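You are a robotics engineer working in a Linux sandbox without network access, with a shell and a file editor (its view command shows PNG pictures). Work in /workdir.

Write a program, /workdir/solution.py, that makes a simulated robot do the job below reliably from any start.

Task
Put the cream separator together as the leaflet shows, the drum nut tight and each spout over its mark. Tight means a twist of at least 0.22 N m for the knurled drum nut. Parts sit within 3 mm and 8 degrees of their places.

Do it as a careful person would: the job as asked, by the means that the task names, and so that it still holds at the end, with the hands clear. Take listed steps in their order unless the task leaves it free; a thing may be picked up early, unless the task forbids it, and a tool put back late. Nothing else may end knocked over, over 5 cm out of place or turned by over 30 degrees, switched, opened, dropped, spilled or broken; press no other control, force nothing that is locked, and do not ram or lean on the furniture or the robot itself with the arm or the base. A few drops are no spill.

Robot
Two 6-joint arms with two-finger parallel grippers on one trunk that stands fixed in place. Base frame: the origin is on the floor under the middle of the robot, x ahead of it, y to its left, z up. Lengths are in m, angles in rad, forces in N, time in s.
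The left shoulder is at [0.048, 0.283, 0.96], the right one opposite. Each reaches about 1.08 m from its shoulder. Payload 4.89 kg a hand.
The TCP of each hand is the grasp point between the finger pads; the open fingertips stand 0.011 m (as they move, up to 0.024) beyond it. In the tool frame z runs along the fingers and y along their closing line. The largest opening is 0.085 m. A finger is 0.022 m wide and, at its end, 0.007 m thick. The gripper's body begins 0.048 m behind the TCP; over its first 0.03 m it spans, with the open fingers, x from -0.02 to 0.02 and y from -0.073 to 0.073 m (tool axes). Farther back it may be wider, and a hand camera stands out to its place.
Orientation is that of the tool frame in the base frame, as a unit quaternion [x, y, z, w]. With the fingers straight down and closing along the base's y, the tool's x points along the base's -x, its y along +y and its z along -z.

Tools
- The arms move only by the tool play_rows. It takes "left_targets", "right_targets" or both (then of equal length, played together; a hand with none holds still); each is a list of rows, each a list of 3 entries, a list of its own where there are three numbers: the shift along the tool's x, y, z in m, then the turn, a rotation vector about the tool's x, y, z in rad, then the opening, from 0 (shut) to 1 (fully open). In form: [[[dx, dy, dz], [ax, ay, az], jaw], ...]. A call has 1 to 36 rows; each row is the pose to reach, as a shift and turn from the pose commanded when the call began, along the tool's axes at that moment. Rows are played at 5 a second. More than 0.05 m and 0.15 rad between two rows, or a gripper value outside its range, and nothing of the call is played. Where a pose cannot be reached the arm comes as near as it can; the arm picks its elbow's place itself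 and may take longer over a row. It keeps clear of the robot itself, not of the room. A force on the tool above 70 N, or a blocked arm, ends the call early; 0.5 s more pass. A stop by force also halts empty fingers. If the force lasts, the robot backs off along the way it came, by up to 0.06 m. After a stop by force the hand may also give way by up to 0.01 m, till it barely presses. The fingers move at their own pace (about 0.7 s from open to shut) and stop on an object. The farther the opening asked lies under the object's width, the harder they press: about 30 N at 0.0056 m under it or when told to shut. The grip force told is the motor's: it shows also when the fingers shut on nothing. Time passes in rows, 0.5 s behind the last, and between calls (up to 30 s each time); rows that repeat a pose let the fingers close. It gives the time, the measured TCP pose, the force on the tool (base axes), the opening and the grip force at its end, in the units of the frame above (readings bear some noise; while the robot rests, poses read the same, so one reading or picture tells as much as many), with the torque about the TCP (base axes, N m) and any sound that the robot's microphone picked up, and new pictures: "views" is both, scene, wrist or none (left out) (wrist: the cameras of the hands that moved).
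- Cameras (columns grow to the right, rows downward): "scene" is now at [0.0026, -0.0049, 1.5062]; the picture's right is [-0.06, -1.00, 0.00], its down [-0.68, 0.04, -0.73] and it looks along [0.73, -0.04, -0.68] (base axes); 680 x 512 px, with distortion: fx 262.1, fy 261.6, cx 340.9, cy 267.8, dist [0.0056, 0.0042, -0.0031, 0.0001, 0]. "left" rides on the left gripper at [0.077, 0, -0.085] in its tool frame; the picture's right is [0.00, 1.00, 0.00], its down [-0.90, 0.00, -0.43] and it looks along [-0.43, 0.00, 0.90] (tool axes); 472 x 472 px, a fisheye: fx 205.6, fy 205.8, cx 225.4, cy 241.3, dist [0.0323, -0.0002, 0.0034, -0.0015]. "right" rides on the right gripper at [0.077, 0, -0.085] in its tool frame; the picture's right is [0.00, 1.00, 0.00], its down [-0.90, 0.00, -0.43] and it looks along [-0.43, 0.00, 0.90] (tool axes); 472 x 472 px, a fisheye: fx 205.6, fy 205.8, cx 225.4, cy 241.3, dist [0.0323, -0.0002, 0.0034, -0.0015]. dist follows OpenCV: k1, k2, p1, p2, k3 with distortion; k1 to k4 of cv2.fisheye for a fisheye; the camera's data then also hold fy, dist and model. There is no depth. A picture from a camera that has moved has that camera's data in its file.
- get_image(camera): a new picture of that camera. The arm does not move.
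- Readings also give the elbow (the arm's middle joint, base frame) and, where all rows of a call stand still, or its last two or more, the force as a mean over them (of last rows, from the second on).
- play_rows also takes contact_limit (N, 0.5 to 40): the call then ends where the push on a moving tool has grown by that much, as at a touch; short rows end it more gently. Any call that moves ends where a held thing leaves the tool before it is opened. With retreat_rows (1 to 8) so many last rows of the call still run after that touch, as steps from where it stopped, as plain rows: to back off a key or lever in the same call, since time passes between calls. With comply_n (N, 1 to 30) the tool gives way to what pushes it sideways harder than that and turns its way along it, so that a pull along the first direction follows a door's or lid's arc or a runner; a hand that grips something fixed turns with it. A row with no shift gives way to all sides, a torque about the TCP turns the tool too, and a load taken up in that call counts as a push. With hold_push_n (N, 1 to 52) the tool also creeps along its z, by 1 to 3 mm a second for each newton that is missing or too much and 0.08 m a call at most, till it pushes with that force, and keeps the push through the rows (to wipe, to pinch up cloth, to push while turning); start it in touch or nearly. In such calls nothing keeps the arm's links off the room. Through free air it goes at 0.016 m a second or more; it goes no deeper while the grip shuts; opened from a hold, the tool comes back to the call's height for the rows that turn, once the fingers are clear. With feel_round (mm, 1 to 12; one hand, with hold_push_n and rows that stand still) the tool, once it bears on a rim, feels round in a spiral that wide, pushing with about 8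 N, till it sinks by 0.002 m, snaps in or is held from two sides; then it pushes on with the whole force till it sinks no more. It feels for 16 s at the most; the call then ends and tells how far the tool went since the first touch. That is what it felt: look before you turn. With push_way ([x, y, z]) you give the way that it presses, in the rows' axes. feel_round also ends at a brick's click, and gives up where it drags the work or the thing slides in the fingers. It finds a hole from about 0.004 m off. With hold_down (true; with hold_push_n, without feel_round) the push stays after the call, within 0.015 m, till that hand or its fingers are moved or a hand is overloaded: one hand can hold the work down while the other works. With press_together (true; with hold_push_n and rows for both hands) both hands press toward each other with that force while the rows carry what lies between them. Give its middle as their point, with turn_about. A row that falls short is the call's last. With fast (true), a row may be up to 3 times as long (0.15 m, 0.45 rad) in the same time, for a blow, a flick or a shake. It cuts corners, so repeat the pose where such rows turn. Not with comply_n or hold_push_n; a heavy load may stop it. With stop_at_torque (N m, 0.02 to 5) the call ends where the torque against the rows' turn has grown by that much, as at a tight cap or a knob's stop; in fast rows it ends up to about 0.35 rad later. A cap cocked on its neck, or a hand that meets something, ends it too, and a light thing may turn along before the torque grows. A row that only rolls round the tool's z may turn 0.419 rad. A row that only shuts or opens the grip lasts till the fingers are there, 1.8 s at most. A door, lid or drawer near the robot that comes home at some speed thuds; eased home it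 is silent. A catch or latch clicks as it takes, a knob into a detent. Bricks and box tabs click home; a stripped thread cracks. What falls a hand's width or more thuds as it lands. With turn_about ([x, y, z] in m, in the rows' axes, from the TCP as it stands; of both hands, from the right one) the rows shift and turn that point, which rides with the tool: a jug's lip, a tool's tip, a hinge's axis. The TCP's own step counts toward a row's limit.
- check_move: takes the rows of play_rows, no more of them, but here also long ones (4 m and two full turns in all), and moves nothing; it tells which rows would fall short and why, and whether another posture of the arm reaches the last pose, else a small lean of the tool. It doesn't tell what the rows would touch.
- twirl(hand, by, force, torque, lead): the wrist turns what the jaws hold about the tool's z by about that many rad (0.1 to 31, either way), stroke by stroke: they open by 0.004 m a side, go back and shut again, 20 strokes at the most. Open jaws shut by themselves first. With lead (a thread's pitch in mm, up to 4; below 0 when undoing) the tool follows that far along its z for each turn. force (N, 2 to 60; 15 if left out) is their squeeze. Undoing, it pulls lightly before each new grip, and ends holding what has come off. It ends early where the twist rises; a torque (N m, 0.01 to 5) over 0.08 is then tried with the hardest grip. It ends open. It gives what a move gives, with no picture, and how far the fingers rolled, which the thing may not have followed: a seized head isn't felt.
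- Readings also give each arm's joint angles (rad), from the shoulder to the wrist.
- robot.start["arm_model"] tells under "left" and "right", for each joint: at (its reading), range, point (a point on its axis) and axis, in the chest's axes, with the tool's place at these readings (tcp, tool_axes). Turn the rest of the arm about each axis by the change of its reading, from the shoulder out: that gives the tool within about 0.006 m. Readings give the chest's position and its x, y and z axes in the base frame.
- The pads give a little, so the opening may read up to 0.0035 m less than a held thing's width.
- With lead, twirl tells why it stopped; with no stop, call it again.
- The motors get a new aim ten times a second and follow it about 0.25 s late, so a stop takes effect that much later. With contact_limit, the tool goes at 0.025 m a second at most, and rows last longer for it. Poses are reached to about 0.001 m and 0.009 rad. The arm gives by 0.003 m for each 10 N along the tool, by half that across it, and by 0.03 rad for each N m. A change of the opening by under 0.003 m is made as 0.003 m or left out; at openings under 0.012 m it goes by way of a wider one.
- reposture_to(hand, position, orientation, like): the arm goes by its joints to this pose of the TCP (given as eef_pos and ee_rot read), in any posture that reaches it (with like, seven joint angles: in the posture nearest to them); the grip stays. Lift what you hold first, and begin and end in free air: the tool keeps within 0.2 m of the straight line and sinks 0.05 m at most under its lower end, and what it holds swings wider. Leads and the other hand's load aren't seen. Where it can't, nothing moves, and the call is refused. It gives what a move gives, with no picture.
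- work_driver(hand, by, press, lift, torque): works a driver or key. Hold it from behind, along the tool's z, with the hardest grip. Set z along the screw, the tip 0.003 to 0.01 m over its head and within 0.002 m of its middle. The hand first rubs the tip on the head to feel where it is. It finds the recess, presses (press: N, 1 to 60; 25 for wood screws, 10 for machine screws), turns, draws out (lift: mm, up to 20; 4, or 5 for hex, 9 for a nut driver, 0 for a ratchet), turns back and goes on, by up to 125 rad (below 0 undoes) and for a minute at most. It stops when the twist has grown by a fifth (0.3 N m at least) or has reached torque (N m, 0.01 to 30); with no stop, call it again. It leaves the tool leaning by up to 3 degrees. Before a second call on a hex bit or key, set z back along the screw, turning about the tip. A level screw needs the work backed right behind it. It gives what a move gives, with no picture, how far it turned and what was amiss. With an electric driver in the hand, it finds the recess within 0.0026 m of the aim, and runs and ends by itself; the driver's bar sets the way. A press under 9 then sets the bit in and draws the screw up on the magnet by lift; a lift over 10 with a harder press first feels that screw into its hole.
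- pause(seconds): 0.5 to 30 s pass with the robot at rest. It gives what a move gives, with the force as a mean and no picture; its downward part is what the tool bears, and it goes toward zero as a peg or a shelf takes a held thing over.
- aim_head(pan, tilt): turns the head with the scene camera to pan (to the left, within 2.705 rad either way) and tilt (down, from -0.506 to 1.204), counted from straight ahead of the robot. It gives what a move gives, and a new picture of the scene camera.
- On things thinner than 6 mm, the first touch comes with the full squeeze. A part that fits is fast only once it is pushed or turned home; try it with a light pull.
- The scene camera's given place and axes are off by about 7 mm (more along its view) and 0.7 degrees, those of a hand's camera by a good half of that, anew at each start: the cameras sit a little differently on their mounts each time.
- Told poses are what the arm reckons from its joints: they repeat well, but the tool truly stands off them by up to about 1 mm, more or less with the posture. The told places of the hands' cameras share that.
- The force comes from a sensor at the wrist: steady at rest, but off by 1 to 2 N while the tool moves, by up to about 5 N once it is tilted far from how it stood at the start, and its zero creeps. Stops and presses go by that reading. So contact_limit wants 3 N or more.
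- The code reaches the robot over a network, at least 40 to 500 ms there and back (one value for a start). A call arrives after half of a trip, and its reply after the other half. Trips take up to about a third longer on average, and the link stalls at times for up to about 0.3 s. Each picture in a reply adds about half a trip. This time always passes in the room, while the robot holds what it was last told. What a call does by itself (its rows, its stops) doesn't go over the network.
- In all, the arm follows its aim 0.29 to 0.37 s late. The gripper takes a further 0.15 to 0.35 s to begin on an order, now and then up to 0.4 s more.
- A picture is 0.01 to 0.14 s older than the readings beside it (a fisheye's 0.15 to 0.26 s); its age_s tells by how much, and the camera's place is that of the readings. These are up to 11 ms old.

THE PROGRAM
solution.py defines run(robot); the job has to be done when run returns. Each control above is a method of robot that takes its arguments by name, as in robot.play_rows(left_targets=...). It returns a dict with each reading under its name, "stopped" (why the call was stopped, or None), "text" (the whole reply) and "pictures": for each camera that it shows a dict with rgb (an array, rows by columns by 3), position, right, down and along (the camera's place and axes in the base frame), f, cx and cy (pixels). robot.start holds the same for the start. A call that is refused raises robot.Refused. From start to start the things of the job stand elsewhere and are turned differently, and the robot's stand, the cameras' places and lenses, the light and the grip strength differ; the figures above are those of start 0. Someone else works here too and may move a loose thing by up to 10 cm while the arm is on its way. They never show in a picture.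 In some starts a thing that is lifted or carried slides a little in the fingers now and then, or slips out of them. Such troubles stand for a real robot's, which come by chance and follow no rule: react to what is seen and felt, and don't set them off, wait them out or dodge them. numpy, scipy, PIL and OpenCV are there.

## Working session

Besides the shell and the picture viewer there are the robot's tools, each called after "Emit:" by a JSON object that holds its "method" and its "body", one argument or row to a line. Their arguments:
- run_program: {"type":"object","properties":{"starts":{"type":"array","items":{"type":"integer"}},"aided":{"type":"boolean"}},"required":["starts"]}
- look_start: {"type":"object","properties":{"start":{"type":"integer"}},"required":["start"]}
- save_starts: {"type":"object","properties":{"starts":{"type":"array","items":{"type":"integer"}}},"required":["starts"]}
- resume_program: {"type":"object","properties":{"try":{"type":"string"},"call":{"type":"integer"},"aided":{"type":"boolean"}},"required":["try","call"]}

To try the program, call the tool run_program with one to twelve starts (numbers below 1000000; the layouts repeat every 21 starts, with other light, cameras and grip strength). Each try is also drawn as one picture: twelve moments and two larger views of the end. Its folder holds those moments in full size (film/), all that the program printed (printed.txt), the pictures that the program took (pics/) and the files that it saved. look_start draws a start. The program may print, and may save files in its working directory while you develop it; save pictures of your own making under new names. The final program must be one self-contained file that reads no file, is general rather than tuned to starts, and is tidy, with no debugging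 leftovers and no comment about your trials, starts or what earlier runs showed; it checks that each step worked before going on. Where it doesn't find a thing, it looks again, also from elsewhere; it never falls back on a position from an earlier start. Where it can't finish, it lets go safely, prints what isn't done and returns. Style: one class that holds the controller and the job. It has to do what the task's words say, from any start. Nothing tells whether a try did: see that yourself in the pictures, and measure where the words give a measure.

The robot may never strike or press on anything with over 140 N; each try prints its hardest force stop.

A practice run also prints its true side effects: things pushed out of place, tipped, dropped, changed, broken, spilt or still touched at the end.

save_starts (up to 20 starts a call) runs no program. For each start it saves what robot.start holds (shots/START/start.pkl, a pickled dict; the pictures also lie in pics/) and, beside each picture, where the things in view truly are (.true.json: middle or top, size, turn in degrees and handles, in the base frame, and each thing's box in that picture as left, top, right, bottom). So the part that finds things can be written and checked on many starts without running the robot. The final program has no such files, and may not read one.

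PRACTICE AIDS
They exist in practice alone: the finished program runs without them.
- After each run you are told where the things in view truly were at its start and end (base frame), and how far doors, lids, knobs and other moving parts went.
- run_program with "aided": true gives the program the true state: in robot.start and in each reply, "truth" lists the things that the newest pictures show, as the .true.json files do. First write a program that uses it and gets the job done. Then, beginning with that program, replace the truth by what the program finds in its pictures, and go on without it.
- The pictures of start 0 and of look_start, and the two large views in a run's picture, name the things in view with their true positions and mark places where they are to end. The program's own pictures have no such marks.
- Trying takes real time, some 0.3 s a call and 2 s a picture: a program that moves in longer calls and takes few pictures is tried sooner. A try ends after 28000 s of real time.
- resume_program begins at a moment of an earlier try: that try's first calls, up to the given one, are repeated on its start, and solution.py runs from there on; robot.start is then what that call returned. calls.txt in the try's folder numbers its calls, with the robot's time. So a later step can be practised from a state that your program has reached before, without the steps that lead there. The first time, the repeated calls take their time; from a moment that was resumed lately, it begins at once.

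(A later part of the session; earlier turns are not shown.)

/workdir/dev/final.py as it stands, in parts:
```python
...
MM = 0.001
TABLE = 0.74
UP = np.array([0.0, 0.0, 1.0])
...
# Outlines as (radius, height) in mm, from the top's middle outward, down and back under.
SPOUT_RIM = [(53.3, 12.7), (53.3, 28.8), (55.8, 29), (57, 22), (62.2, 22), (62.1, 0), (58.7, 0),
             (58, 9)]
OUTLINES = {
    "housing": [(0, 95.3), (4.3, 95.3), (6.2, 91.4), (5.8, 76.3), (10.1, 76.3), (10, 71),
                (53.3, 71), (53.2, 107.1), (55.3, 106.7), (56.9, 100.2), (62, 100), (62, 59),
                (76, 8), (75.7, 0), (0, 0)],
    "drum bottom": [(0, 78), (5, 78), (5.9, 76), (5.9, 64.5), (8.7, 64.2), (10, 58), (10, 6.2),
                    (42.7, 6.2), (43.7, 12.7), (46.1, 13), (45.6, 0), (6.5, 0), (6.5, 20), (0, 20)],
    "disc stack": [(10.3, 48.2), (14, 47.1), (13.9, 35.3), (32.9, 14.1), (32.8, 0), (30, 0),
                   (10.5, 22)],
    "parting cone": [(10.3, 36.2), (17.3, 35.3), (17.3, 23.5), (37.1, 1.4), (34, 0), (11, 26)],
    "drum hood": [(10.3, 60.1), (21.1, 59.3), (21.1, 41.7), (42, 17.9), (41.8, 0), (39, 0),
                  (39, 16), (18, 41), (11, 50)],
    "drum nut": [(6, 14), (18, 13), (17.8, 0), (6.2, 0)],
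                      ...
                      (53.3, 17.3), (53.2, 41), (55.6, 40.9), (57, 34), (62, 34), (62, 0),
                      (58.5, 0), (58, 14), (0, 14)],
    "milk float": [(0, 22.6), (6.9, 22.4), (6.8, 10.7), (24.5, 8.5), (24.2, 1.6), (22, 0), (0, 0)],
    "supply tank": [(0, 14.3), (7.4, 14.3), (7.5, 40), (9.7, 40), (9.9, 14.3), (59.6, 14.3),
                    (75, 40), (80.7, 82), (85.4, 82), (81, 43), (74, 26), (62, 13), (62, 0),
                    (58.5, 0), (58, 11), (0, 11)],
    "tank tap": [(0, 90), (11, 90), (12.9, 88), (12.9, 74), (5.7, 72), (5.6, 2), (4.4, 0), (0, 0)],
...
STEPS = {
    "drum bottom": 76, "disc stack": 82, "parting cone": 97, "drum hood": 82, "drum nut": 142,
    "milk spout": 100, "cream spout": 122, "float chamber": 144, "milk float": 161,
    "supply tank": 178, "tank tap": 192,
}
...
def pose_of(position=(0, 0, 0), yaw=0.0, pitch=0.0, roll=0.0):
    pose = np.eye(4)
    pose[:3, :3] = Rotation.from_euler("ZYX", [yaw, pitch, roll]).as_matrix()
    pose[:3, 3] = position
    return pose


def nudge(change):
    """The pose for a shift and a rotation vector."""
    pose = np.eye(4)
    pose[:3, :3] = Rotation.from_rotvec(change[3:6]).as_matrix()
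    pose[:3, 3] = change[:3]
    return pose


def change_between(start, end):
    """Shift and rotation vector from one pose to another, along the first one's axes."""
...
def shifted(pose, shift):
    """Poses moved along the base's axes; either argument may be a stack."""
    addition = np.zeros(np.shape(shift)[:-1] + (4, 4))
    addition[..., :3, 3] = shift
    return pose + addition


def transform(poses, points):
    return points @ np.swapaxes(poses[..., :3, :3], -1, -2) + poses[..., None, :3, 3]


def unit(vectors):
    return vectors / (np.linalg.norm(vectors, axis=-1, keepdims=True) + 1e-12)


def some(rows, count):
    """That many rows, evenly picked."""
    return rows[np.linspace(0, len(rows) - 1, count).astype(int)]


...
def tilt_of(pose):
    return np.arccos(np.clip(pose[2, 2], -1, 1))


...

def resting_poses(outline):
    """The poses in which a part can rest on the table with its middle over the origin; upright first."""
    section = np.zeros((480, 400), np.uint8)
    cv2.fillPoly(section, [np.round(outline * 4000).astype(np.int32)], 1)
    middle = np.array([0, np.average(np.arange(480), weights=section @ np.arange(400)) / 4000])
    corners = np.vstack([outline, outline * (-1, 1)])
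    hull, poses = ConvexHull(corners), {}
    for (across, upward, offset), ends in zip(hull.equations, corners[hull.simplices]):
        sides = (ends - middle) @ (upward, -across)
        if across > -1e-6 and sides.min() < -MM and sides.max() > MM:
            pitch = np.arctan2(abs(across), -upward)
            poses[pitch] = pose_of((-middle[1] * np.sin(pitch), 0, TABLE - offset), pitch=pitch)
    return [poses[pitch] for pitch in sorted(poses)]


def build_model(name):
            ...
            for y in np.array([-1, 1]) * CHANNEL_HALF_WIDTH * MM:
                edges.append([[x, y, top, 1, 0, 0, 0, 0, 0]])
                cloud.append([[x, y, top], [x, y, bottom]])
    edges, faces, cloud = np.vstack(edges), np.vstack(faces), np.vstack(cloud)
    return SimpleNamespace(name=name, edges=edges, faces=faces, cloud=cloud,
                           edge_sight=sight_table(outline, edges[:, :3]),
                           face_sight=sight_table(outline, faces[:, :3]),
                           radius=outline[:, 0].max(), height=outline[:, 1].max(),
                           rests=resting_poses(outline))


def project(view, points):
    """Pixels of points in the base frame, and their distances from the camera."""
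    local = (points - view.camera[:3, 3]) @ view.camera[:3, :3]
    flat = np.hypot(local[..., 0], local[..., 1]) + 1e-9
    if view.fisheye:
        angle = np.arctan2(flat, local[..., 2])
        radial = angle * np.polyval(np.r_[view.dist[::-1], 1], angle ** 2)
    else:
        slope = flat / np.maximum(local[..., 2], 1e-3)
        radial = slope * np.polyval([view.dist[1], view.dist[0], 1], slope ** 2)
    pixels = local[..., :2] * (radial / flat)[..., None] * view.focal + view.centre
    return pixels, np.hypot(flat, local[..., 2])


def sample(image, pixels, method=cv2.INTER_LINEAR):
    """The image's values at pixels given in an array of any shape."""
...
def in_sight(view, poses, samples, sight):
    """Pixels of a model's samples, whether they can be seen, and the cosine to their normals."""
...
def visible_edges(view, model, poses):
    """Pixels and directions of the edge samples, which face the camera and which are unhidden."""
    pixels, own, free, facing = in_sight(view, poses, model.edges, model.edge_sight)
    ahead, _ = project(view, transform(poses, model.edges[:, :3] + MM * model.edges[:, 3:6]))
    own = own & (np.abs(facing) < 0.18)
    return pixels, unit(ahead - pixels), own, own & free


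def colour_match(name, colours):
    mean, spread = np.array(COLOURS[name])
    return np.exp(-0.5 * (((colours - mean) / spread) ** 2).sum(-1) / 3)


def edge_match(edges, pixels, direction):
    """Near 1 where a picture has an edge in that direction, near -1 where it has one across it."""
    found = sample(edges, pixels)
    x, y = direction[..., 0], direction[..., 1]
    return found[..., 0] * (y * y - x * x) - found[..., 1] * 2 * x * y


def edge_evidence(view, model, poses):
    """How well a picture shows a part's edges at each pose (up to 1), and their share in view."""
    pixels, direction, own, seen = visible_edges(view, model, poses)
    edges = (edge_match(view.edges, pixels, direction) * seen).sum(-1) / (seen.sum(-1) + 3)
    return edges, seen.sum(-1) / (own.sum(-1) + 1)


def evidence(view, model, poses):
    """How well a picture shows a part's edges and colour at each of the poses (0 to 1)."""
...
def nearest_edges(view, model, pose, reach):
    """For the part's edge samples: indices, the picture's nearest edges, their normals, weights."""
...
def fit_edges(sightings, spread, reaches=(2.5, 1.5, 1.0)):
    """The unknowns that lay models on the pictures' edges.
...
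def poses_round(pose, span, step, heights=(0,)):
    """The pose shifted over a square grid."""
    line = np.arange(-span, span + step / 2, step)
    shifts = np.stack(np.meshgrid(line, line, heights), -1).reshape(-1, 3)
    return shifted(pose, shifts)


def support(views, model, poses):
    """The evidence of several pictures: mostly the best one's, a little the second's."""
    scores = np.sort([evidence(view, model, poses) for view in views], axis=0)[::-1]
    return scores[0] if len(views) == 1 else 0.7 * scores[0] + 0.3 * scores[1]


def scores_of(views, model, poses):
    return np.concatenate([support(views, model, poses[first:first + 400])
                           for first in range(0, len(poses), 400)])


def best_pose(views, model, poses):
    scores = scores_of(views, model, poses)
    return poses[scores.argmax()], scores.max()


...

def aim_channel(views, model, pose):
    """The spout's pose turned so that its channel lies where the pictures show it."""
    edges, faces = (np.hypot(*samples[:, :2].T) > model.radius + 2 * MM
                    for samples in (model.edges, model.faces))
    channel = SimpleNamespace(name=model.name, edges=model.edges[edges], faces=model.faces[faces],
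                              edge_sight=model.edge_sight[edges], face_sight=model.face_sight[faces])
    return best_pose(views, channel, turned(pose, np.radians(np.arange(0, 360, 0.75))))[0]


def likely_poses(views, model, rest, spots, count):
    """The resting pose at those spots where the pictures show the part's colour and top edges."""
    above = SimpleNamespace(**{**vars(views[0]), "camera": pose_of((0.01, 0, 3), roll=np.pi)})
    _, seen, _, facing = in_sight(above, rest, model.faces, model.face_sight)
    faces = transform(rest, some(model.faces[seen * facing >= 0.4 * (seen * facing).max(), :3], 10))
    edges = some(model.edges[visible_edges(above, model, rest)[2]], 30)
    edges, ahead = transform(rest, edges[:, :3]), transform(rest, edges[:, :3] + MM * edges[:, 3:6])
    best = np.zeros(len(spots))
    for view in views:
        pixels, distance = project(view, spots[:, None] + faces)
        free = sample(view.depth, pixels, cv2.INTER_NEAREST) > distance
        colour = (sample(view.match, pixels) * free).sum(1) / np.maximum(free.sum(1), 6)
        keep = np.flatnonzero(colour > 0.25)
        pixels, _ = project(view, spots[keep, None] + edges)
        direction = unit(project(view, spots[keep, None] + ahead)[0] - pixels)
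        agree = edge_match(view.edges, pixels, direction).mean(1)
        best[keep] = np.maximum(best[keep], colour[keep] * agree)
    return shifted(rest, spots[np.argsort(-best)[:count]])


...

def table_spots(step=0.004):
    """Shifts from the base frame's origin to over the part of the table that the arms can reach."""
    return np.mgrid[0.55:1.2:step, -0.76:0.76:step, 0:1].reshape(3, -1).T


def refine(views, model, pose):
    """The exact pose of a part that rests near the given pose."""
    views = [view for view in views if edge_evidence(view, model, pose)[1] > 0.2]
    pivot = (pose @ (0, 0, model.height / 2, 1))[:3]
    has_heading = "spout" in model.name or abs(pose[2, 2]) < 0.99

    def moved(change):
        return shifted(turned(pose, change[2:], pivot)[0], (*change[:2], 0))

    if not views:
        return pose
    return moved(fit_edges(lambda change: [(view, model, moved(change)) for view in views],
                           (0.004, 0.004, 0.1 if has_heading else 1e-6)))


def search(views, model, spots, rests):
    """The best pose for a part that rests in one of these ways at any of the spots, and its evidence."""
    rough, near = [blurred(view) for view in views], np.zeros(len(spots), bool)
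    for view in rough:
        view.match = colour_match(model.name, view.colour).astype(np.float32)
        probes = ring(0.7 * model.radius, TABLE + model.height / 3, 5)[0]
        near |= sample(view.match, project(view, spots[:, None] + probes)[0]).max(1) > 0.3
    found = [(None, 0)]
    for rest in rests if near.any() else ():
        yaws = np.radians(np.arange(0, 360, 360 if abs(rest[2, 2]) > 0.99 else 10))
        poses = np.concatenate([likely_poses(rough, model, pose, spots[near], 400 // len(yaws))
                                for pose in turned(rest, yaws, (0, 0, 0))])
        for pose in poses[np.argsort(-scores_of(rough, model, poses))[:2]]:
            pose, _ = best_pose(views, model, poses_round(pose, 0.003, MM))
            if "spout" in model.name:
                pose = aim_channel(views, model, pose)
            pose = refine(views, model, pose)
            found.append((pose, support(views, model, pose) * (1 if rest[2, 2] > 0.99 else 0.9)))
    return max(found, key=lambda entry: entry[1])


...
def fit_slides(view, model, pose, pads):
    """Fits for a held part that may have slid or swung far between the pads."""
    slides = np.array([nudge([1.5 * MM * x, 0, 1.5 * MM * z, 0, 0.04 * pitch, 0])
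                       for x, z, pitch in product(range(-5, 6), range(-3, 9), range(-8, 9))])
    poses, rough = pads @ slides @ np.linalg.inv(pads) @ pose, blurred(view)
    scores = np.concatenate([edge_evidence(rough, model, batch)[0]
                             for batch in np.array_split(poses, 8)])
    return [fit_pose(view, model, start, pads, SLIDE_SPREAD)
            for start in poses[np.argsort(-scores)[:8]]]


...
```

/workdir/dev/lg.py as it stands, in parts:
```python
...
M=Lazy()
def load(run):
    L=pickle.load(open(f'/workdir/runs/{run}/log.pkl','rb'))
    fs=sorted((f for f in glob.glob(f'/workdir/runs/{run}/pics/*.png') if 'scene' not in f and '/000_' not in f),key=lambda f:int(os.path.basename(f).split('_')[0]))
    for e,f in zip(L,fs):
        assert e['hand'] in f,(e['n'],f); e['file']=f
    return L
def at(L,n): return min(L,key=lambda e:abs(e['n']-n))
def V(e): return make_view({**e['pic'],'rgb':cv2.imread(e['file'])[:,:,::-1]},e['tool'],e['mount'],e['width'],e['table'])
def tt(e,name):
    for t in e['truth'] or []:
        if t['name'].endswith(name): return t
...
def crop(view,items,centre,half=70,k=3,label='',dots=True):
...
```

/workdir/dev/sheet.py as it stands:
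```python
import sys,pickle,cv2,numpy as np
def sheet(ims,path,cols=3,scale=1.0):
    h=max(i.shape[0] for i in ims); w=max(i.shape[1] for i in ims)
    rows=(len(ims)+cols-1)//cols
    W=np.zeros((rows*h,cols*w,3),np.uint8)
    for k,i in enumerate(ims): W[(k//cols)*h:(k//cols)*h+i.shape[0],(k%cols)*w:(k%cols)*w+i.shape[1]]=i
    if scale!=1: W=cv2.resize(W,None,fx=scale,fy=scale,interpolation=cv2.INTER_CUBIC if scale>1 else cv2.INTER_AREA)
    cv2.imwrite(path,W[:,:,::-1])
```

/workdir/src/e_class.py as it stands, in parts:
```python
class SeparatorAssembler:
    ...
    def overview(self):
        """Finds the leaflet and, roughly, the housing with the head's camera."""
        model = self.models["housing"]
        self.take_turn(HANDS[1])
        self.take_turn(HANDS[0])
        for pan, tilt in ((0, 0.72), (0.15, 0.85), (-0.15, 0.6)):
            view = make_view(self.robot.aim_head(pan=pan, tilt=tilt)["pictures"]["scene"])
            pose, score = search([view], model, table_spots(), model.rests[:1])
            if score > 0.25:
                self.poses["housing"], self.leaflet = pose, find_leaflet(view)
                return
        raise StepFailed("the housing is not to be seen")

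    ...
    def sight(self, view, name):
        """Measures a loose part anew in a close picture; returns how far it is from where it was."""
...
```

View /workdir/pics/a.png

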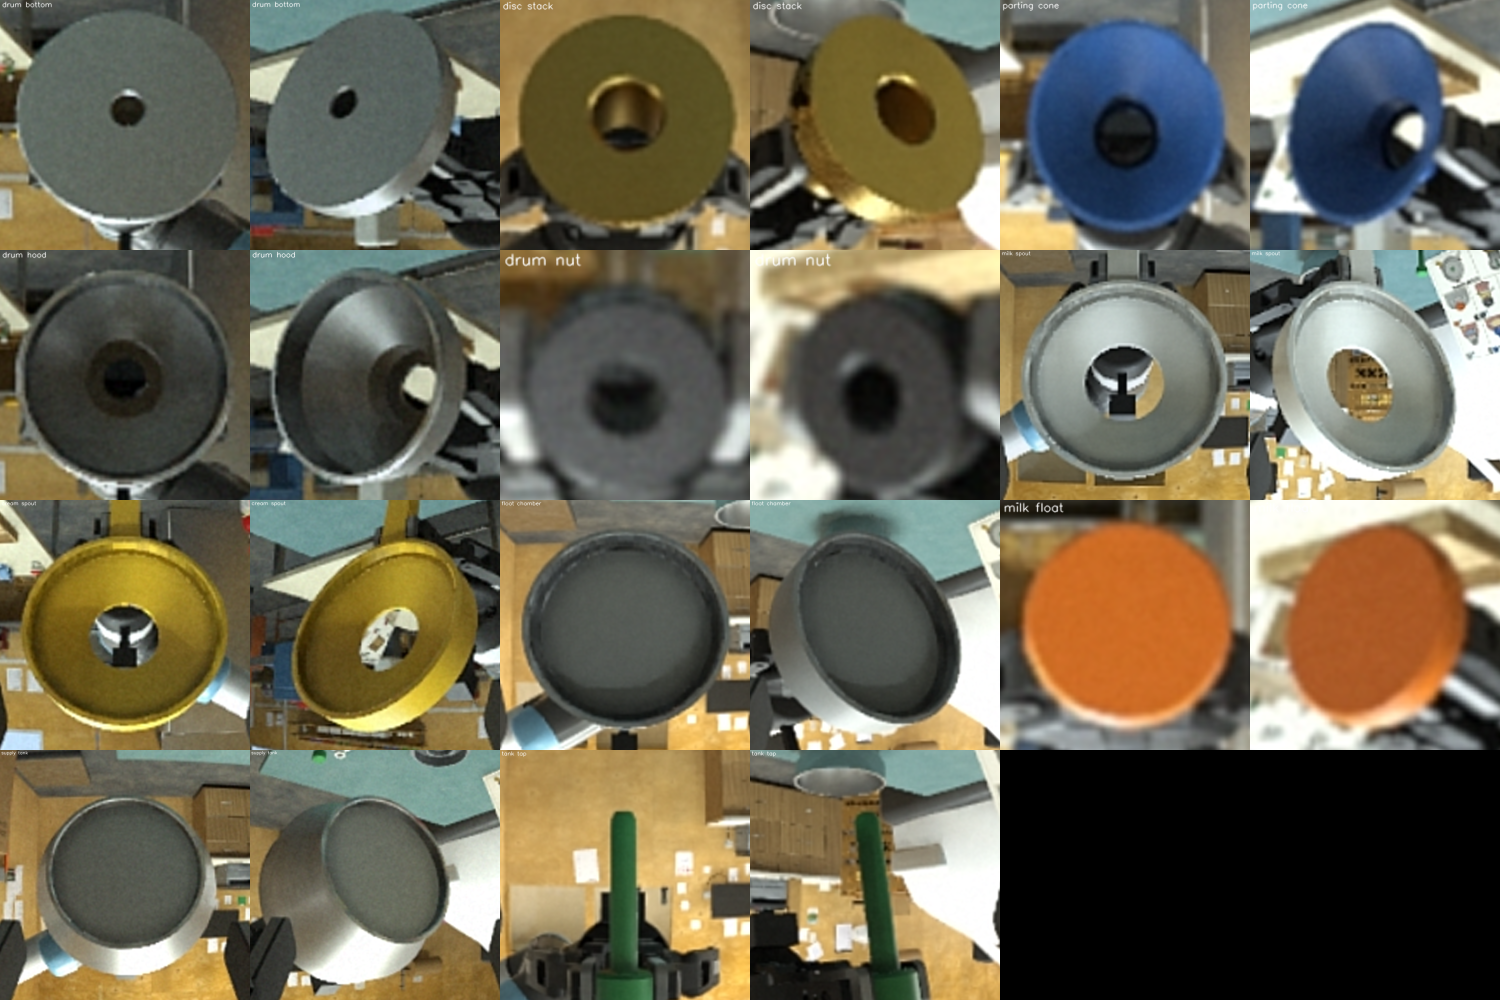

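```bash
cd /workdir; cat > /tmp/a.py <<'EOF'
exec(open('/workdir/dev/lg.py').read())
from scipy.ndimage import maximum_filter
D=pickle.load(open('/workdir/dev/under.pkl','rb'))
OUTLINES['disc stack']=[(10.3, 48.2), (14, 47.1), (13.9, 35.3), (32.9, 14.1), (32.8, 0), (10.8, 0)]
ims=[]
for name in list(STEPS)[:-1]:
    m=M[name]; p=D[name][0]['poses'][name]; vs=[V(e) for e in D[name]]
    ch=fit_edges(lambda c:[(v,m,p@nudge(c)) for v in vs],[.003]*3+[.04,.04,1e-5],(4,2.5,1.5,1)); p=p@nudge(ch)
    R=np.arange(4,m.radius*1000+2,0.25); Z=np.arange(-2,min(m.height*1000,48),0.5)
    a=np.linspace(0,2*np.pi,72,endpoint=False); out=np.stack([np.cos(a),np.sin(a),0*a],1); tan=np.cross(UP,out)
    pts=(R[:,None,None,None]*out+Z[None,:,None,None]*UP)*MM; S=0
    for v in vs:
        px=project(v,pts@p[:3,:3].T+p[:3,3])[0]; px2=project(v,(pts+MM*tan)@p[:3,:3].T+p[:3,3])[0]
        S=S+edge_match(v.edges,px,unit(px2-px)).mean(-1)/3
    pk=np.argwhere((S==maximum_filter(S,(7,7)))&(S>0.2)); pk=sorted(pk,key=lambda k:-S[tuple(k)])[:7]
    print(name,np.round(ch*1000,1),' '.join(f'({R[i]},{Z[j]}):{S[i,j]:.2f}' for i,j in pk))
    for v in vs[1:]:
        c=(p@[0,0,m.height/3,1])[:3]; half=max(m.radius,m.height/2)*1.25/np.linalg.norm(c-v.camera[:3,3])*206
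        ims.append(cv2.resize(crop(v,[(m,p)],c,int(half),300/2/int(half),name),(300,300),interpolation=cv2.INTER_AREA))
sheet(ims,'/workdir/pics/a.png',5)
EOF
OMP_NUM_THREADS=1 python /tmp/a.py
```

```text
drum bottom [ -0.1   0.1  -0.   -3.2 -29.7   0. ] (6.25,1.0):0.93 (45.0,-0.5):0.65 (46.25,11.5):0.35 (43.0,17.5):0.26 (4.5,11.5):0.20
disc stack [-0.3 -0.2  0.6  3.9 -9.3  0. ] (10.5,1.5):0.80 (32.5,0.0):0.79 (12.25,-1.0):0.70 (34.75,9.0):0.35 (30.25,17.5):0.26 (8.0,19.0):0.23
parting cone [-0.5  0.3  0.7 -8.  53.8 -0. ] (34.25,-1.0):0.81 (9.25,32.5):0.62 (12.0,30.0):0.59 (13.75,23.5):0.57 (39.0,18.5):0.21
drum hood [-1.1 -0.5  0.7  0.9 17.7  0. ] (39.0,0.0):0.85 (42.0,19.5):0.67 (37.75,13.5):0.65 (43.5,6.0):0.59 (17.5,39.0):0.59 (42.25,15.0):0.56 (36.75,7.0):0.54
drum nut [-3.2  0.6  0.7  8.3 64.6 -0. ] (5.5,0.5):0.80 (16.75,1.0):0.57 (20.0,7.0):0.47 (19.75,9.0):0.46 (5.75,13.0):0.32
milk spout [-0.2 -0.8 -0.6  4.1  2.8  0. ] (62.0,0.5):0.82 (25.5,25.0):0.78 (54.0,9.5):0.65 (58.75,3.0):0.64 (57.75,8.0):0.61 (63.75,17.0):0.61 (62.0,22.0):0.54
cream spout [-0.2 -0.7  0.2  2.2 -9.4  0. ] (61.75,0.5):0.86 (23.0,25.0):0.79 (57.25,7.5):0.59 (63.75,17.5):0.58 (62.75,21.0):0.56 (54.5,9.5):0.53 (16.0,16.5):0.34
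float chamber [ 0.1  0.1  0.5  1.1 -9.2 -0. ] (57.5,1.5):0.75 (61.75,0.0):0.74 (59.75,-2.0):0.71 (57.5,8.0):0.60 (53.25,14.0):0.48 (62.0,12.0):0.44 (62.25,32.0):0.41
milk float [-0.7  0.1 -0.1 -5.  13.2  0. ] (25.0,4.5):0.81 (23.25,0.5):0.79
supply tank [ -0.1   0.1   1.4 -16.6 -23.2  -0. ] (58.5,0.5):0.77 (84.25,47.5):0.39 (53.0,14.5):0.28 (76.0,24.0):0.26 (80.0,16.0):0.22 (78.25,15.0):0.22
```

View /workdir/pics/a.png

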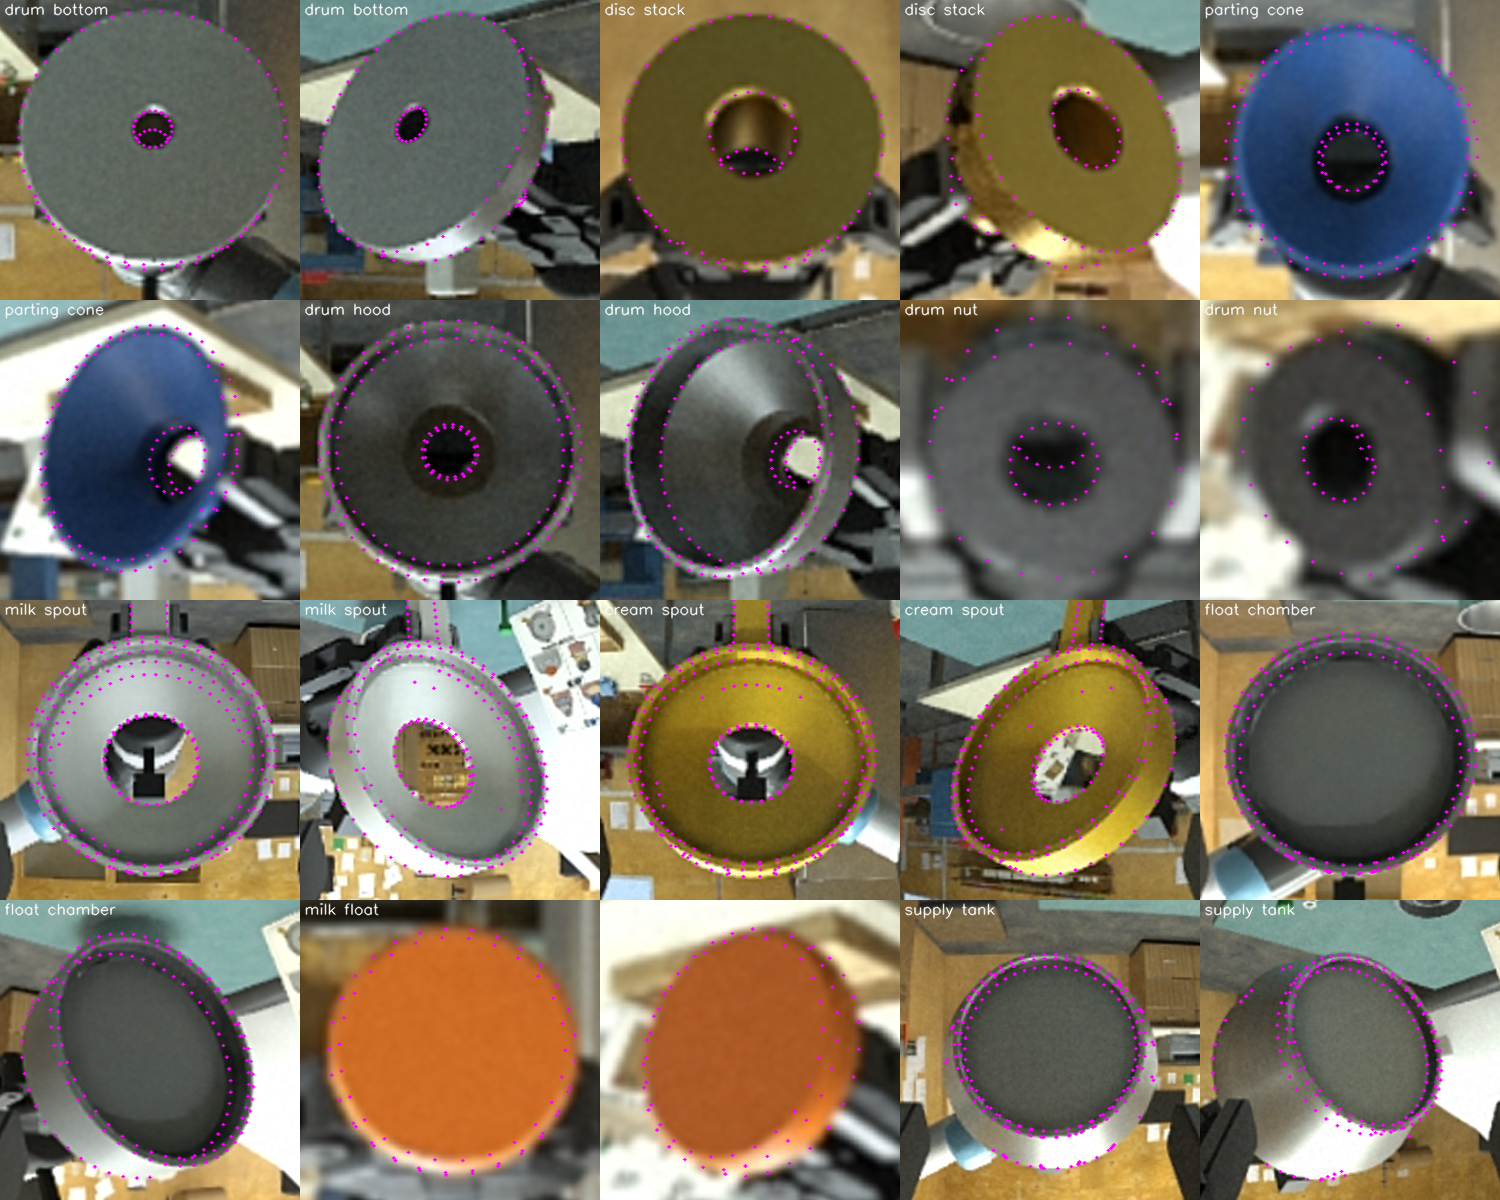

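```bash
cd /workdir; python - <<'EOF'
import re
def sub(path, old, new, count=1):
    s=open(path).read(); assert old in s, (path, old); open(path,'w').write(s.replace(old,new,count))
def cut(path, name, new=''):
    s=open(path).read(); m=re.search(r'\n\ndef '+name+r'\(.*?(?=\n\n\n[A-Za-z]|\Z)', s, re.S); assert m, name
    open(path,'w').write(s[:m.start()]+('\n\n'+new.strip('\n') if new else '')+s[m.end():] if new else s[:m.start()-1]+s[m.end():])
open('dev/ed.py','w').write('''import re
def sub(path, old, new, count=1):
    path='/workdir/src/'+path+'.py'; s=open(path).read(); assert old in s, (path, old); open(path,'w').write(s.replace(old,new,count))
def fn(path, name, new=''):
    """Replace (or remove) a module-level function."""
    path='/workdir/src/'+path+'.py'; s=open(path).read().rstrip('\\n'); m=re.search(r'\\n\\n\\ndef '+name+r'\\(.*?(?=\\n\\n\\n[A-Za-z#]|\\Z)', s, re.S); assert m, name
    open(path,'w').write(s[:m.start()]+('\\n\\n\\n'+new.strip('\\n') if new else '')+s[m.end():]+'\\n')
def method(name, new=''):
    path='/workdir/src/e_class.py'; s=open(path).read(); m=re.search(r'\\n\\n    def '+name+r'\\(.*?(?=\\n\\n    def |\\n\\n    # [A-Z]|\\n\\n\\ndef )', s, re.S); assert m, name
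    open(path,'w').write(s[:m.start()]+('\\n\\n'+new.strip('\\n') if new else '')+s[m.end():])
def add(path, new):
    open('/workdir/src/'+path+'.py','a').write('\\n\\n'+new.strip('\\n')+'\\n')
''')
exec(open('dev/ed.py').read())
sub('a_head','''(58.7, 0),
             (58, 9)]''','''(58.7, 0),
             (57.6, 7.3), (54, 9.3)]''')
sub('a_head','(46.1, 13), (45.6, 0)','(46.1, 13), (45.3, 0)')
sub('a_head','''(32.8, 0), (30, 0),
                   (10.5, 22)]''','''(32.8, 0), (10.8, 0)]''')
sub('a_head','(37.1, 1.4), (34, 0), (11, 26)]','(37.1, 1.4), (34.5, 0),\n                     (13.7, 23.4), (10.4, 23.4)]')
sub('a_head','(39, 16), (18, 41), (11, 50)]','(38.5, 15), (17.5, 39.5), (10.5, 39.5)]')
sub('a_head','(58.5, 0), (58, 14), (0, 14)]','(58.3, 0), (57.5, 7), (53.3, 7), (53.3, 14), (0, 14)]')
sub('a_head','(58.5, 0), (58, 11), (0, 11)]','(58.5, 0), (57.5, 7), (53.3, 7), (53.3, 11), (0, 11)]')
sub('a_head','(24.5, 8.5), (24.2, 1.6), (22, 0)','(24.5, 8.5), (24.5, 1.6), (23, 0)')

fn('c_funcs','resting_poses','''
def resting_tilts(outline):
    """The tilts at which a part rests on the table, each with the tilt up to which it falls back."""
    section = np.zeros((480, 400), np.uint8)
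    cv2.fillPoly(section, [np.round(outline * 4000).astype(np.int32)], 1)
    middle = np.average(np.arange(480), weights=section @ np.arange(400)) / 4000
    tilts = np.radians(np.arange(0, 180.1, 0.5))
    height = (np.outer(np.sin(tilts), outline[:, 0])
              - np.outer(np.cos(tilts), outline[:, 1] - middle)).max(1)
    turns = np.diff(np.sign(np.r_[-1, np.diff(height), 1]))
    return list(zip(tilts[turns > 0], np.r_[tilts[turns < 0], np.pi]))
''')
sub('c_funcs','rests=resting_poses(outline))','rests=resting_tilts(outline))')
sub('c_funcs','''def project(view, points):''','''def altered(original, **changes):
    return SimpleNamespace(**{**vars(original), **changes})


def reduced(model, edges, faces):
    """The model with only the chosen edge and colour samples."""
    return altered(model, edges=model.edges[edges], edge_sight=model.edge_sight[edges],
                   faces=model.faces[faces], face_sight=model.face_sight[faces])


def ring_and_channel(model):
    """A model split into its round body and what stands out from that."""
    edges, faces = (np.hypot(*samples[:, :2].T) > model.radius + 2 * MM
                    for samples in (model.edges, model.faces))
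    return reduced(model, ~edges, ~faces), reduced(model, edges, faces)


def laid_down(model, poses):
    """The poses moved to where the part lies on the table with its middle over the origin."""
    poses = shifted(poses, -(poses @ (0, 0, model.height / 2, 1))[..., :3])
    return shifted(poses, (TABLE - transform(poses, model.cloud)[..., 2].min(-1))[..., None] * UP)


def project(view, points):''')
fn('c_funcs','aim_channel','''
def spun(pose, step):
    """The pose turned all round the part's own axis, in steps of so many degrees."""
    return pose @ np.array([pose_of(yaw=yaw) for yaw in np.radians(np.arange(0, 360, step))])
''')
fn('c_funcs','likely_poses','''
def aim_channel(views, model, pose):
    """The part's pose, turned so that its channel, if it has one, lies where the pictures show it."""
    _, channel = ring_and_channel(model)
    return best_pose(views, channel, spun(pose, 0.75))[0] if len(channel.edges) else pose
''')
fn('c_funcs','table_spots','''
def table_spots(step=0.004):
    """A grid of points at the table's height, as far as the arms can reach."""
    return np.moveaxis(np.mgrid[0.45:1.25:step, -0.85:0.85:step, TABLE:TABLE + 1][..., 0], 0, -1)


def find_table(view):
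    """The corners of the table's top, as far as the arms can reach."""
    spots = table_spots()
    bare = (np.abs(sample(view.colour, project(view, spots)[0])) < (0.5, 0.06, 0.06)).all(-1)
    bare = cv2.morphologyEx(bare.astype(np.uint8), cv2.MORPH_OPEN, np.ones((7, 7)))
    _, patches = cv2.connectedComponents(bare)
    return ConvexHull(spots[patches == np.bincount(patches[bare > 0]).argmax(), :2]).equations


def inset(table, points):
    """How far inside the table's edge the points lie."""
    return -(points[..., :2] @ table[:, :2].T + table[:, 2]).max(-1)


def relief_of(points):
    """A map of how high above the table these surface points reach."""
    relief = np.zeros((700, 500), np.float32)
    columns, rows = np.round((points[:, :2] + (0, 1.05)) / 0.003).astype(int).T
    np.maximum.at(relief, (rows.clip(0, 699), columns.clip(0, 499)), points[:, 2] - TABLE)
    return cv2.morphologyEx(relief, cv2.MORPH_CLOSE, np.ones((3, 3)))


def height_over(relief, points):
    ground = sample(relief, (points[..., :2] + (0, 1.05)) / 0.003, cv2.INTER_NEAREST)
    return points[..., 2] - TABLE - ground


def hidden_by(view, points):
    """The view with all that lies behind these surface points marked as out of sight."""
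    pixels, distance = project(view, points)
    depth = np.full_like(view.depth, 9)
    columns, rows = np.round(pixels).astype(int).clip(0, len(depth) - 1).T
    np.minimum.at(depth, (rows, columns), distance + 0.008)
    depth = cv2.morphologyEx(depth, cv2.MORPH_OPEN, np.ones((7, 7)))
    return altered(view, depth=np.minimum(view.depth, depth))


def presence(views, name, points):
    """How well the pictures agree that there is the part's colour, not the table's, at the points."""
    total, count = 0, 0.3
    for view in views:
        pixels, distance = project(view, points)
        colours = sample(view.colour, pixels)
        seen = sample(view.depth, pixels, cv2.INTER_NEAREST) > distance
        foreign = 1 - np.exp(-0.5 * ((colours[..., 1:] / 0.06) ** 2).sum(-1))
        total, count = total + colour_match(name, colours) * foreign * seen, count + seen
    return total / count


def likelihood_map(views, model, spots, ground):
    """For a grid of spots, how likely the part is to lie there, on the table or on the ground given."""
    likely = np.max([presence(views, model.name, spots + (base + height)[..., None] * UP)
                     for base in (ground, 0 * ground) for height in (0.006, 0.015, 0.03)
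                     if height < max(model.height, 0.016)], 0)
    return cv2.GaussianBlur(likely, (0, 0), 0.4 * model.radius / 0.004)
''')
fn('c_funcs','search','''
def search(views, model, spots):
    """The best pose for a part that stands upright at any of the spots, and its evidence."""
    above = altered(views[0], camera=pose_of((0.01, 0, 3), roll=np.pi))
    _, seen, _, facing = in_sight(above, np.eye(4), model.faces, model.face_sight)
    faces = some(model.faces[seen * facing >= 0.4 * (seen * facing).max(), :3], 10)
    edges = some(model.edges[visible_edges(above, model, np.eye(4))[2]], 30)
    rough, best = [blurred(view) for view in views], np.zeros(len(spots))
    for view in rough:
        pixels, distance = project(view, spots[:, None] + faces)
        free = sample(view.depth, pixels, cv2.INTER_NEAREST) > distance
        colour = colour_match(model.name, sample(view.colour, pixels)) * free
        colour = colour.sum(1) / np.maximum(free.sum(1), 6)
        keep = np.flatnonzero(colour > 0.25)
        pixels, ahead = (project(view, spots[keep, None] + edges[:, :3] + step * edges[:, 3:6])[0]
                         for step in (0, MM))
        agree = edge_match(view.edges, pixels, unit(ahead - pixels)).mean(1)
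        best[keep] = np.maximum(best[keep], colour[keep] * agree)
    poses, found = shifted(np.eye(4), spots[np.argsort(-best)[:400]]), []
    for pose in poses[np.argsort(-scores_of(rough, model, poses))[:2]]:
        pose, _ = best_pose(views, model, poses_round(pose, 0.003, MM))
        pose = refine(views, model, aim_channel(views, model, pose))
        found.append((pose, support(views, model, pose)))
    return max(found, key=lambda entry: entry[1])


def agreement(views, model, poses):
    """The evidence that all the pictures but the worst one give for each pose."""
    return np.concatenate([
        np.sort([evidence(view, model, batch) for view in views], axis=0)[1:].mean(0)
        for batch in np.array_split(poses, len(poses) // 1000 + 1)])


def scattered(views, model, centre, relief, random, count=30000):
    """Random poses near centre, where the part's colour shows: at rest, or dropped on what is there."""
    spots = table_spots()
    weights = likelihood_map(views, model, spots, -height_over(relief, spots)) ** 3 + 1e-9
    weights *= np.hypot(*np.moveaxis(spots - centre, -1, 0)[:2]) < 0.18
    places = random.choice(spots.reshape(-1, 3), count, p=weights.ravel() / weights.sum())
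    resting = random.random(count) < 0.4
    tilts = np.where(resting, random.choice(np.array(model.rests)[:, 0], count),
                     np.pi * random.random(count) ** 1.5)
    poses = shifted(np.eye(4), places + random.normal(size=(count, 3)) * (0.002, 0.002, 0))
    poses[:, :3, :3] = Rotation.from_euler(
        "ZY", np.column_stack([random.uniform(0, 2 * np.pi, count), tilts])).as_matrix()
    poses = shifted(poses, -poses[:, :3, 2] * model.height / 2)
    points = transform(poses, some(model.edges, 100)[:, :3])
    heights = np.where(resting[:, None], points[..., 2] - TABLE, height_over(relief, points))
    return shifted(poses, -heights.min(1)[:, None] * UP)


def fit_freely(views, model, pose):
    """The pose near the given one, shifted and tilted any way, that fits the pictures best."""
    change = fit_edges(lambda values: [(view, model, pose @ nudge(values)) for view in views],
                       (0.003, 0.003, 0.003, 0.06, 0.06, 0.03))
    return pose @ nudge(change)


def locate(views, model, centre, relief, guesses, random):
    """The best pose for a part that lies near centre in any way at all, and its evidence.

    Many random poses climb toward better evidence in ever sharper pictures; the poorer drop out.
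    """
    body, _ = ring_and_channel(model)
    coarse = reduced(body, *(random.permutation(len(samples))[:count]
                             for samples, count in ((body.edges, 110), (body.faces, 30))))
    poses = np.concatenate([scattered(views, body, centre, relief, random), guesses])
    middle = pose_of(model.height / 2 * UP)
    scores = agreement([blurred(view, 3) for view in views], coarse, poses)
    for count, step in ((300, 1), (150, 0.8), (80, 0.6), (40, 0.45), (24, 0.3), (16, 0.2)):
        steps = random.normal(size=(count, 40, 6)) * step * (0.004, 0.004, 0.004, 0.15, 0.15, 0)
        steps[:, 0] = 0
        poses = poses[np.argsort(-scores)[:count], None] @ middle @ nudge(steps) @ np.linalg.inv(middle)
        scores = agreement([blurred(view, 3 * step) for view in views], coarse, poses.reshape(-1, 4, 4))
        scores = scores.reshape(count, -1)
        poses, scores = poses[np.arange(count), scores.argmax(1)], scores.max(1)
    poses = np.concatenate([poses[np.argsort(-scores)[:6]],
                            guesses[agreement(views, body, guesses).argmax(), None]])
    poses = np.array([fit_freely(views, model, aim_channel(views, model, pose)) for pose in poses])
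    scores = agreement(views, model, poses)
    return poses[scores.argmax()], scores.max()
''')
fn('c_funcs','blurred','''
def blurred(view, width=1.2):
    """The view with its edges smeared out, for searches in coarse steps."""
    return altered(view, edges=(1 + 0.4 * width) * cv2.GaussianBlur(view.edges, (0, 0), width))


def as_seen(view, model, pose):
    """The model with only the edges that this picture shows, each laid exactly on the picture's."""
    index, pixels, normal, weight = nearest_edges(view, model, pose, 1.5)
    model = reduced(model, index, slice(None))
    points, eye = model.edges[:, :3], (np.linalg.inv(pose) @ view.camera)[:3, 3]
    across = MM * unit(np.cross(points - eye, model.edges[:, 3:6]))
    here, beside = (project(view, transform(pose, points + step * across))[0] for step in (0, 1))
    points += across * (((pixels - here) * normal).sum(1) / ((beside - here) * normal).sum(1))[:, None]
    return reduced(model, weight > 0.4, slice(None))
''')
fn('c_funcs','nudge','''
def nudge(change):
    """The pose for a shift and a rotation vector, or a stack of poses for a stack of them."""
    change = np.asarray(change, float)
    poses = shifted(np.eye(4), change[..., :3])
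    turns = Rotation.from_rotvec(change[..., 3:6].reshape(-1, 3)).as_matrix()
    poses[..., :3, :3] = turns.reshape(change.shape[:-1] + (3, 3))
    return poses
''')
sub('c_funcs','''    slides = np.array([nudge([1.5 * MM * x, 0, 1.5 * MM * z, 0, 0.04 * pitch, 0])
                       for x, z, pitch in product(range(-5, 6), range(-3, 9), range(-8, 9))])
''','''    slides = nudge([[1.5 * MM * x, 0, 1.5 * MM * z, 0, 0.04 * pitch, 0]
                    for x, z, pitch in product(range(-5, 6), range(-3, 9), range(-8, 9))])
''')
EOF
cat > /tmp/a.py <<'EOF'
exec(open('/workdir/dev/lg.py').read())
for n in STEPS: print(n,np.degrees(M[n].rests).round().tolist(),len(M[n].edges),len(M[n].faces))
rng=np.random.default_rng(0); ims=[]
for run,name,ns in (('010_start2','disc stack',(96,110,124)),('010_start0','milk float',(264,267,272,275)),('010_start4','drum nut',(184,187))):
    L=load(run); es=[at(L,n) for n in ns]; e=es[0]
    pts=np.vstack([transform(p,M[k].cloud) for k,p in e['poses'].items() if k!=name])
    vs=[hidden_by(V(x),pts) for x in es]; t=tt(e,name); t0=time.time()
    if len(vs)==2: vs.append(vs[0])
    H=e['poses']['housing']; g=shifted(H,(STEPS[name]+np.arange(0,60,2))[:,None]*MM*UP)
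    p,s=locate(vs,M[name],np.array(t['centre'])+[0.04,-0.05,0],relief_of(pts),g,rng)
    print(name,round(s,2),(p@[0,0,M[name].height/2,1])[:3]*1000,np.degrees(tilt_of(p)).round(),t['centre'],t['tilt'],round(time.time()-t0),[(round(evidence(v,M[name],p),2),round(edge_evidence(v,M[name],p)[0],2)) for v in vs])
EOF
OMP_NUM_THREADS=1 python /tmp/a.py | sed 's/np.float64//g'
```

```text
drum bottom [[0.0, 72.0], [86.0, 88.0], [122.0, 176.0], [180.0, 180.0]] 456 144
disc stack [[0.0, 66.0], [120.0, 157.0], [180.0, 180.0]] 248 104
parting cone [[0.0, 67.0], [121.0, 136.0], [180.0, 180.0]] 257 64
drum hood [[0.0, 54.0], [117.0, 144.0], [180.0, 180.0]] 425 120
drum nut [[0.0, 69.0], [89.0, 109.0], [180.0, 180.0]] 100 32
milk spout [[0.0, 76.0], [90.0, 96.0], [180.0, 180.0]] 504 92
cream spout [[0.0, 76.0], [90.0, 96.0], [180.0, 180.0]] 498 108
float chamber [[0.0, 73.0], [90.0, 104.0], [180.0, 180.0]] 699 160
milk float [[0.0, 80.0], [90.0, 96.0], [142.0, 158.0], [178.0, 180.0]] 143 40
supply tank [[0.0, 58.0], [65.0, 117.0], [180.0, 180.0]] 728 280
tank tap [[0.0, 4.0], [84.0, 159.0], [180.0, 180.0]] 282 80
disc stack 0.56 [812.8  311.08 761.07] 121.0 [0.81, 0.312, 0.763] 118 6 [((0.5), (0.65)), ((0.29), (0.5)), ((0.62), (0.75))]
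milk float 0.58 [789.34 429.21 749.15] 151.0 [0.789, 0.43, 0.753] 141 7 [((0.64), (0.71)), ((0.17), (0.77)), ((0.53), (0.8)), ((0.56), (0.86))]
drum nut 0.67 [ 977.48 -262.01  783.81] 126.0 [0.8, -0.1, 0.89] 0 5 [((0.67), (0.74)), ((0.14), (0.17)), ((0.67), (0.74))]
```

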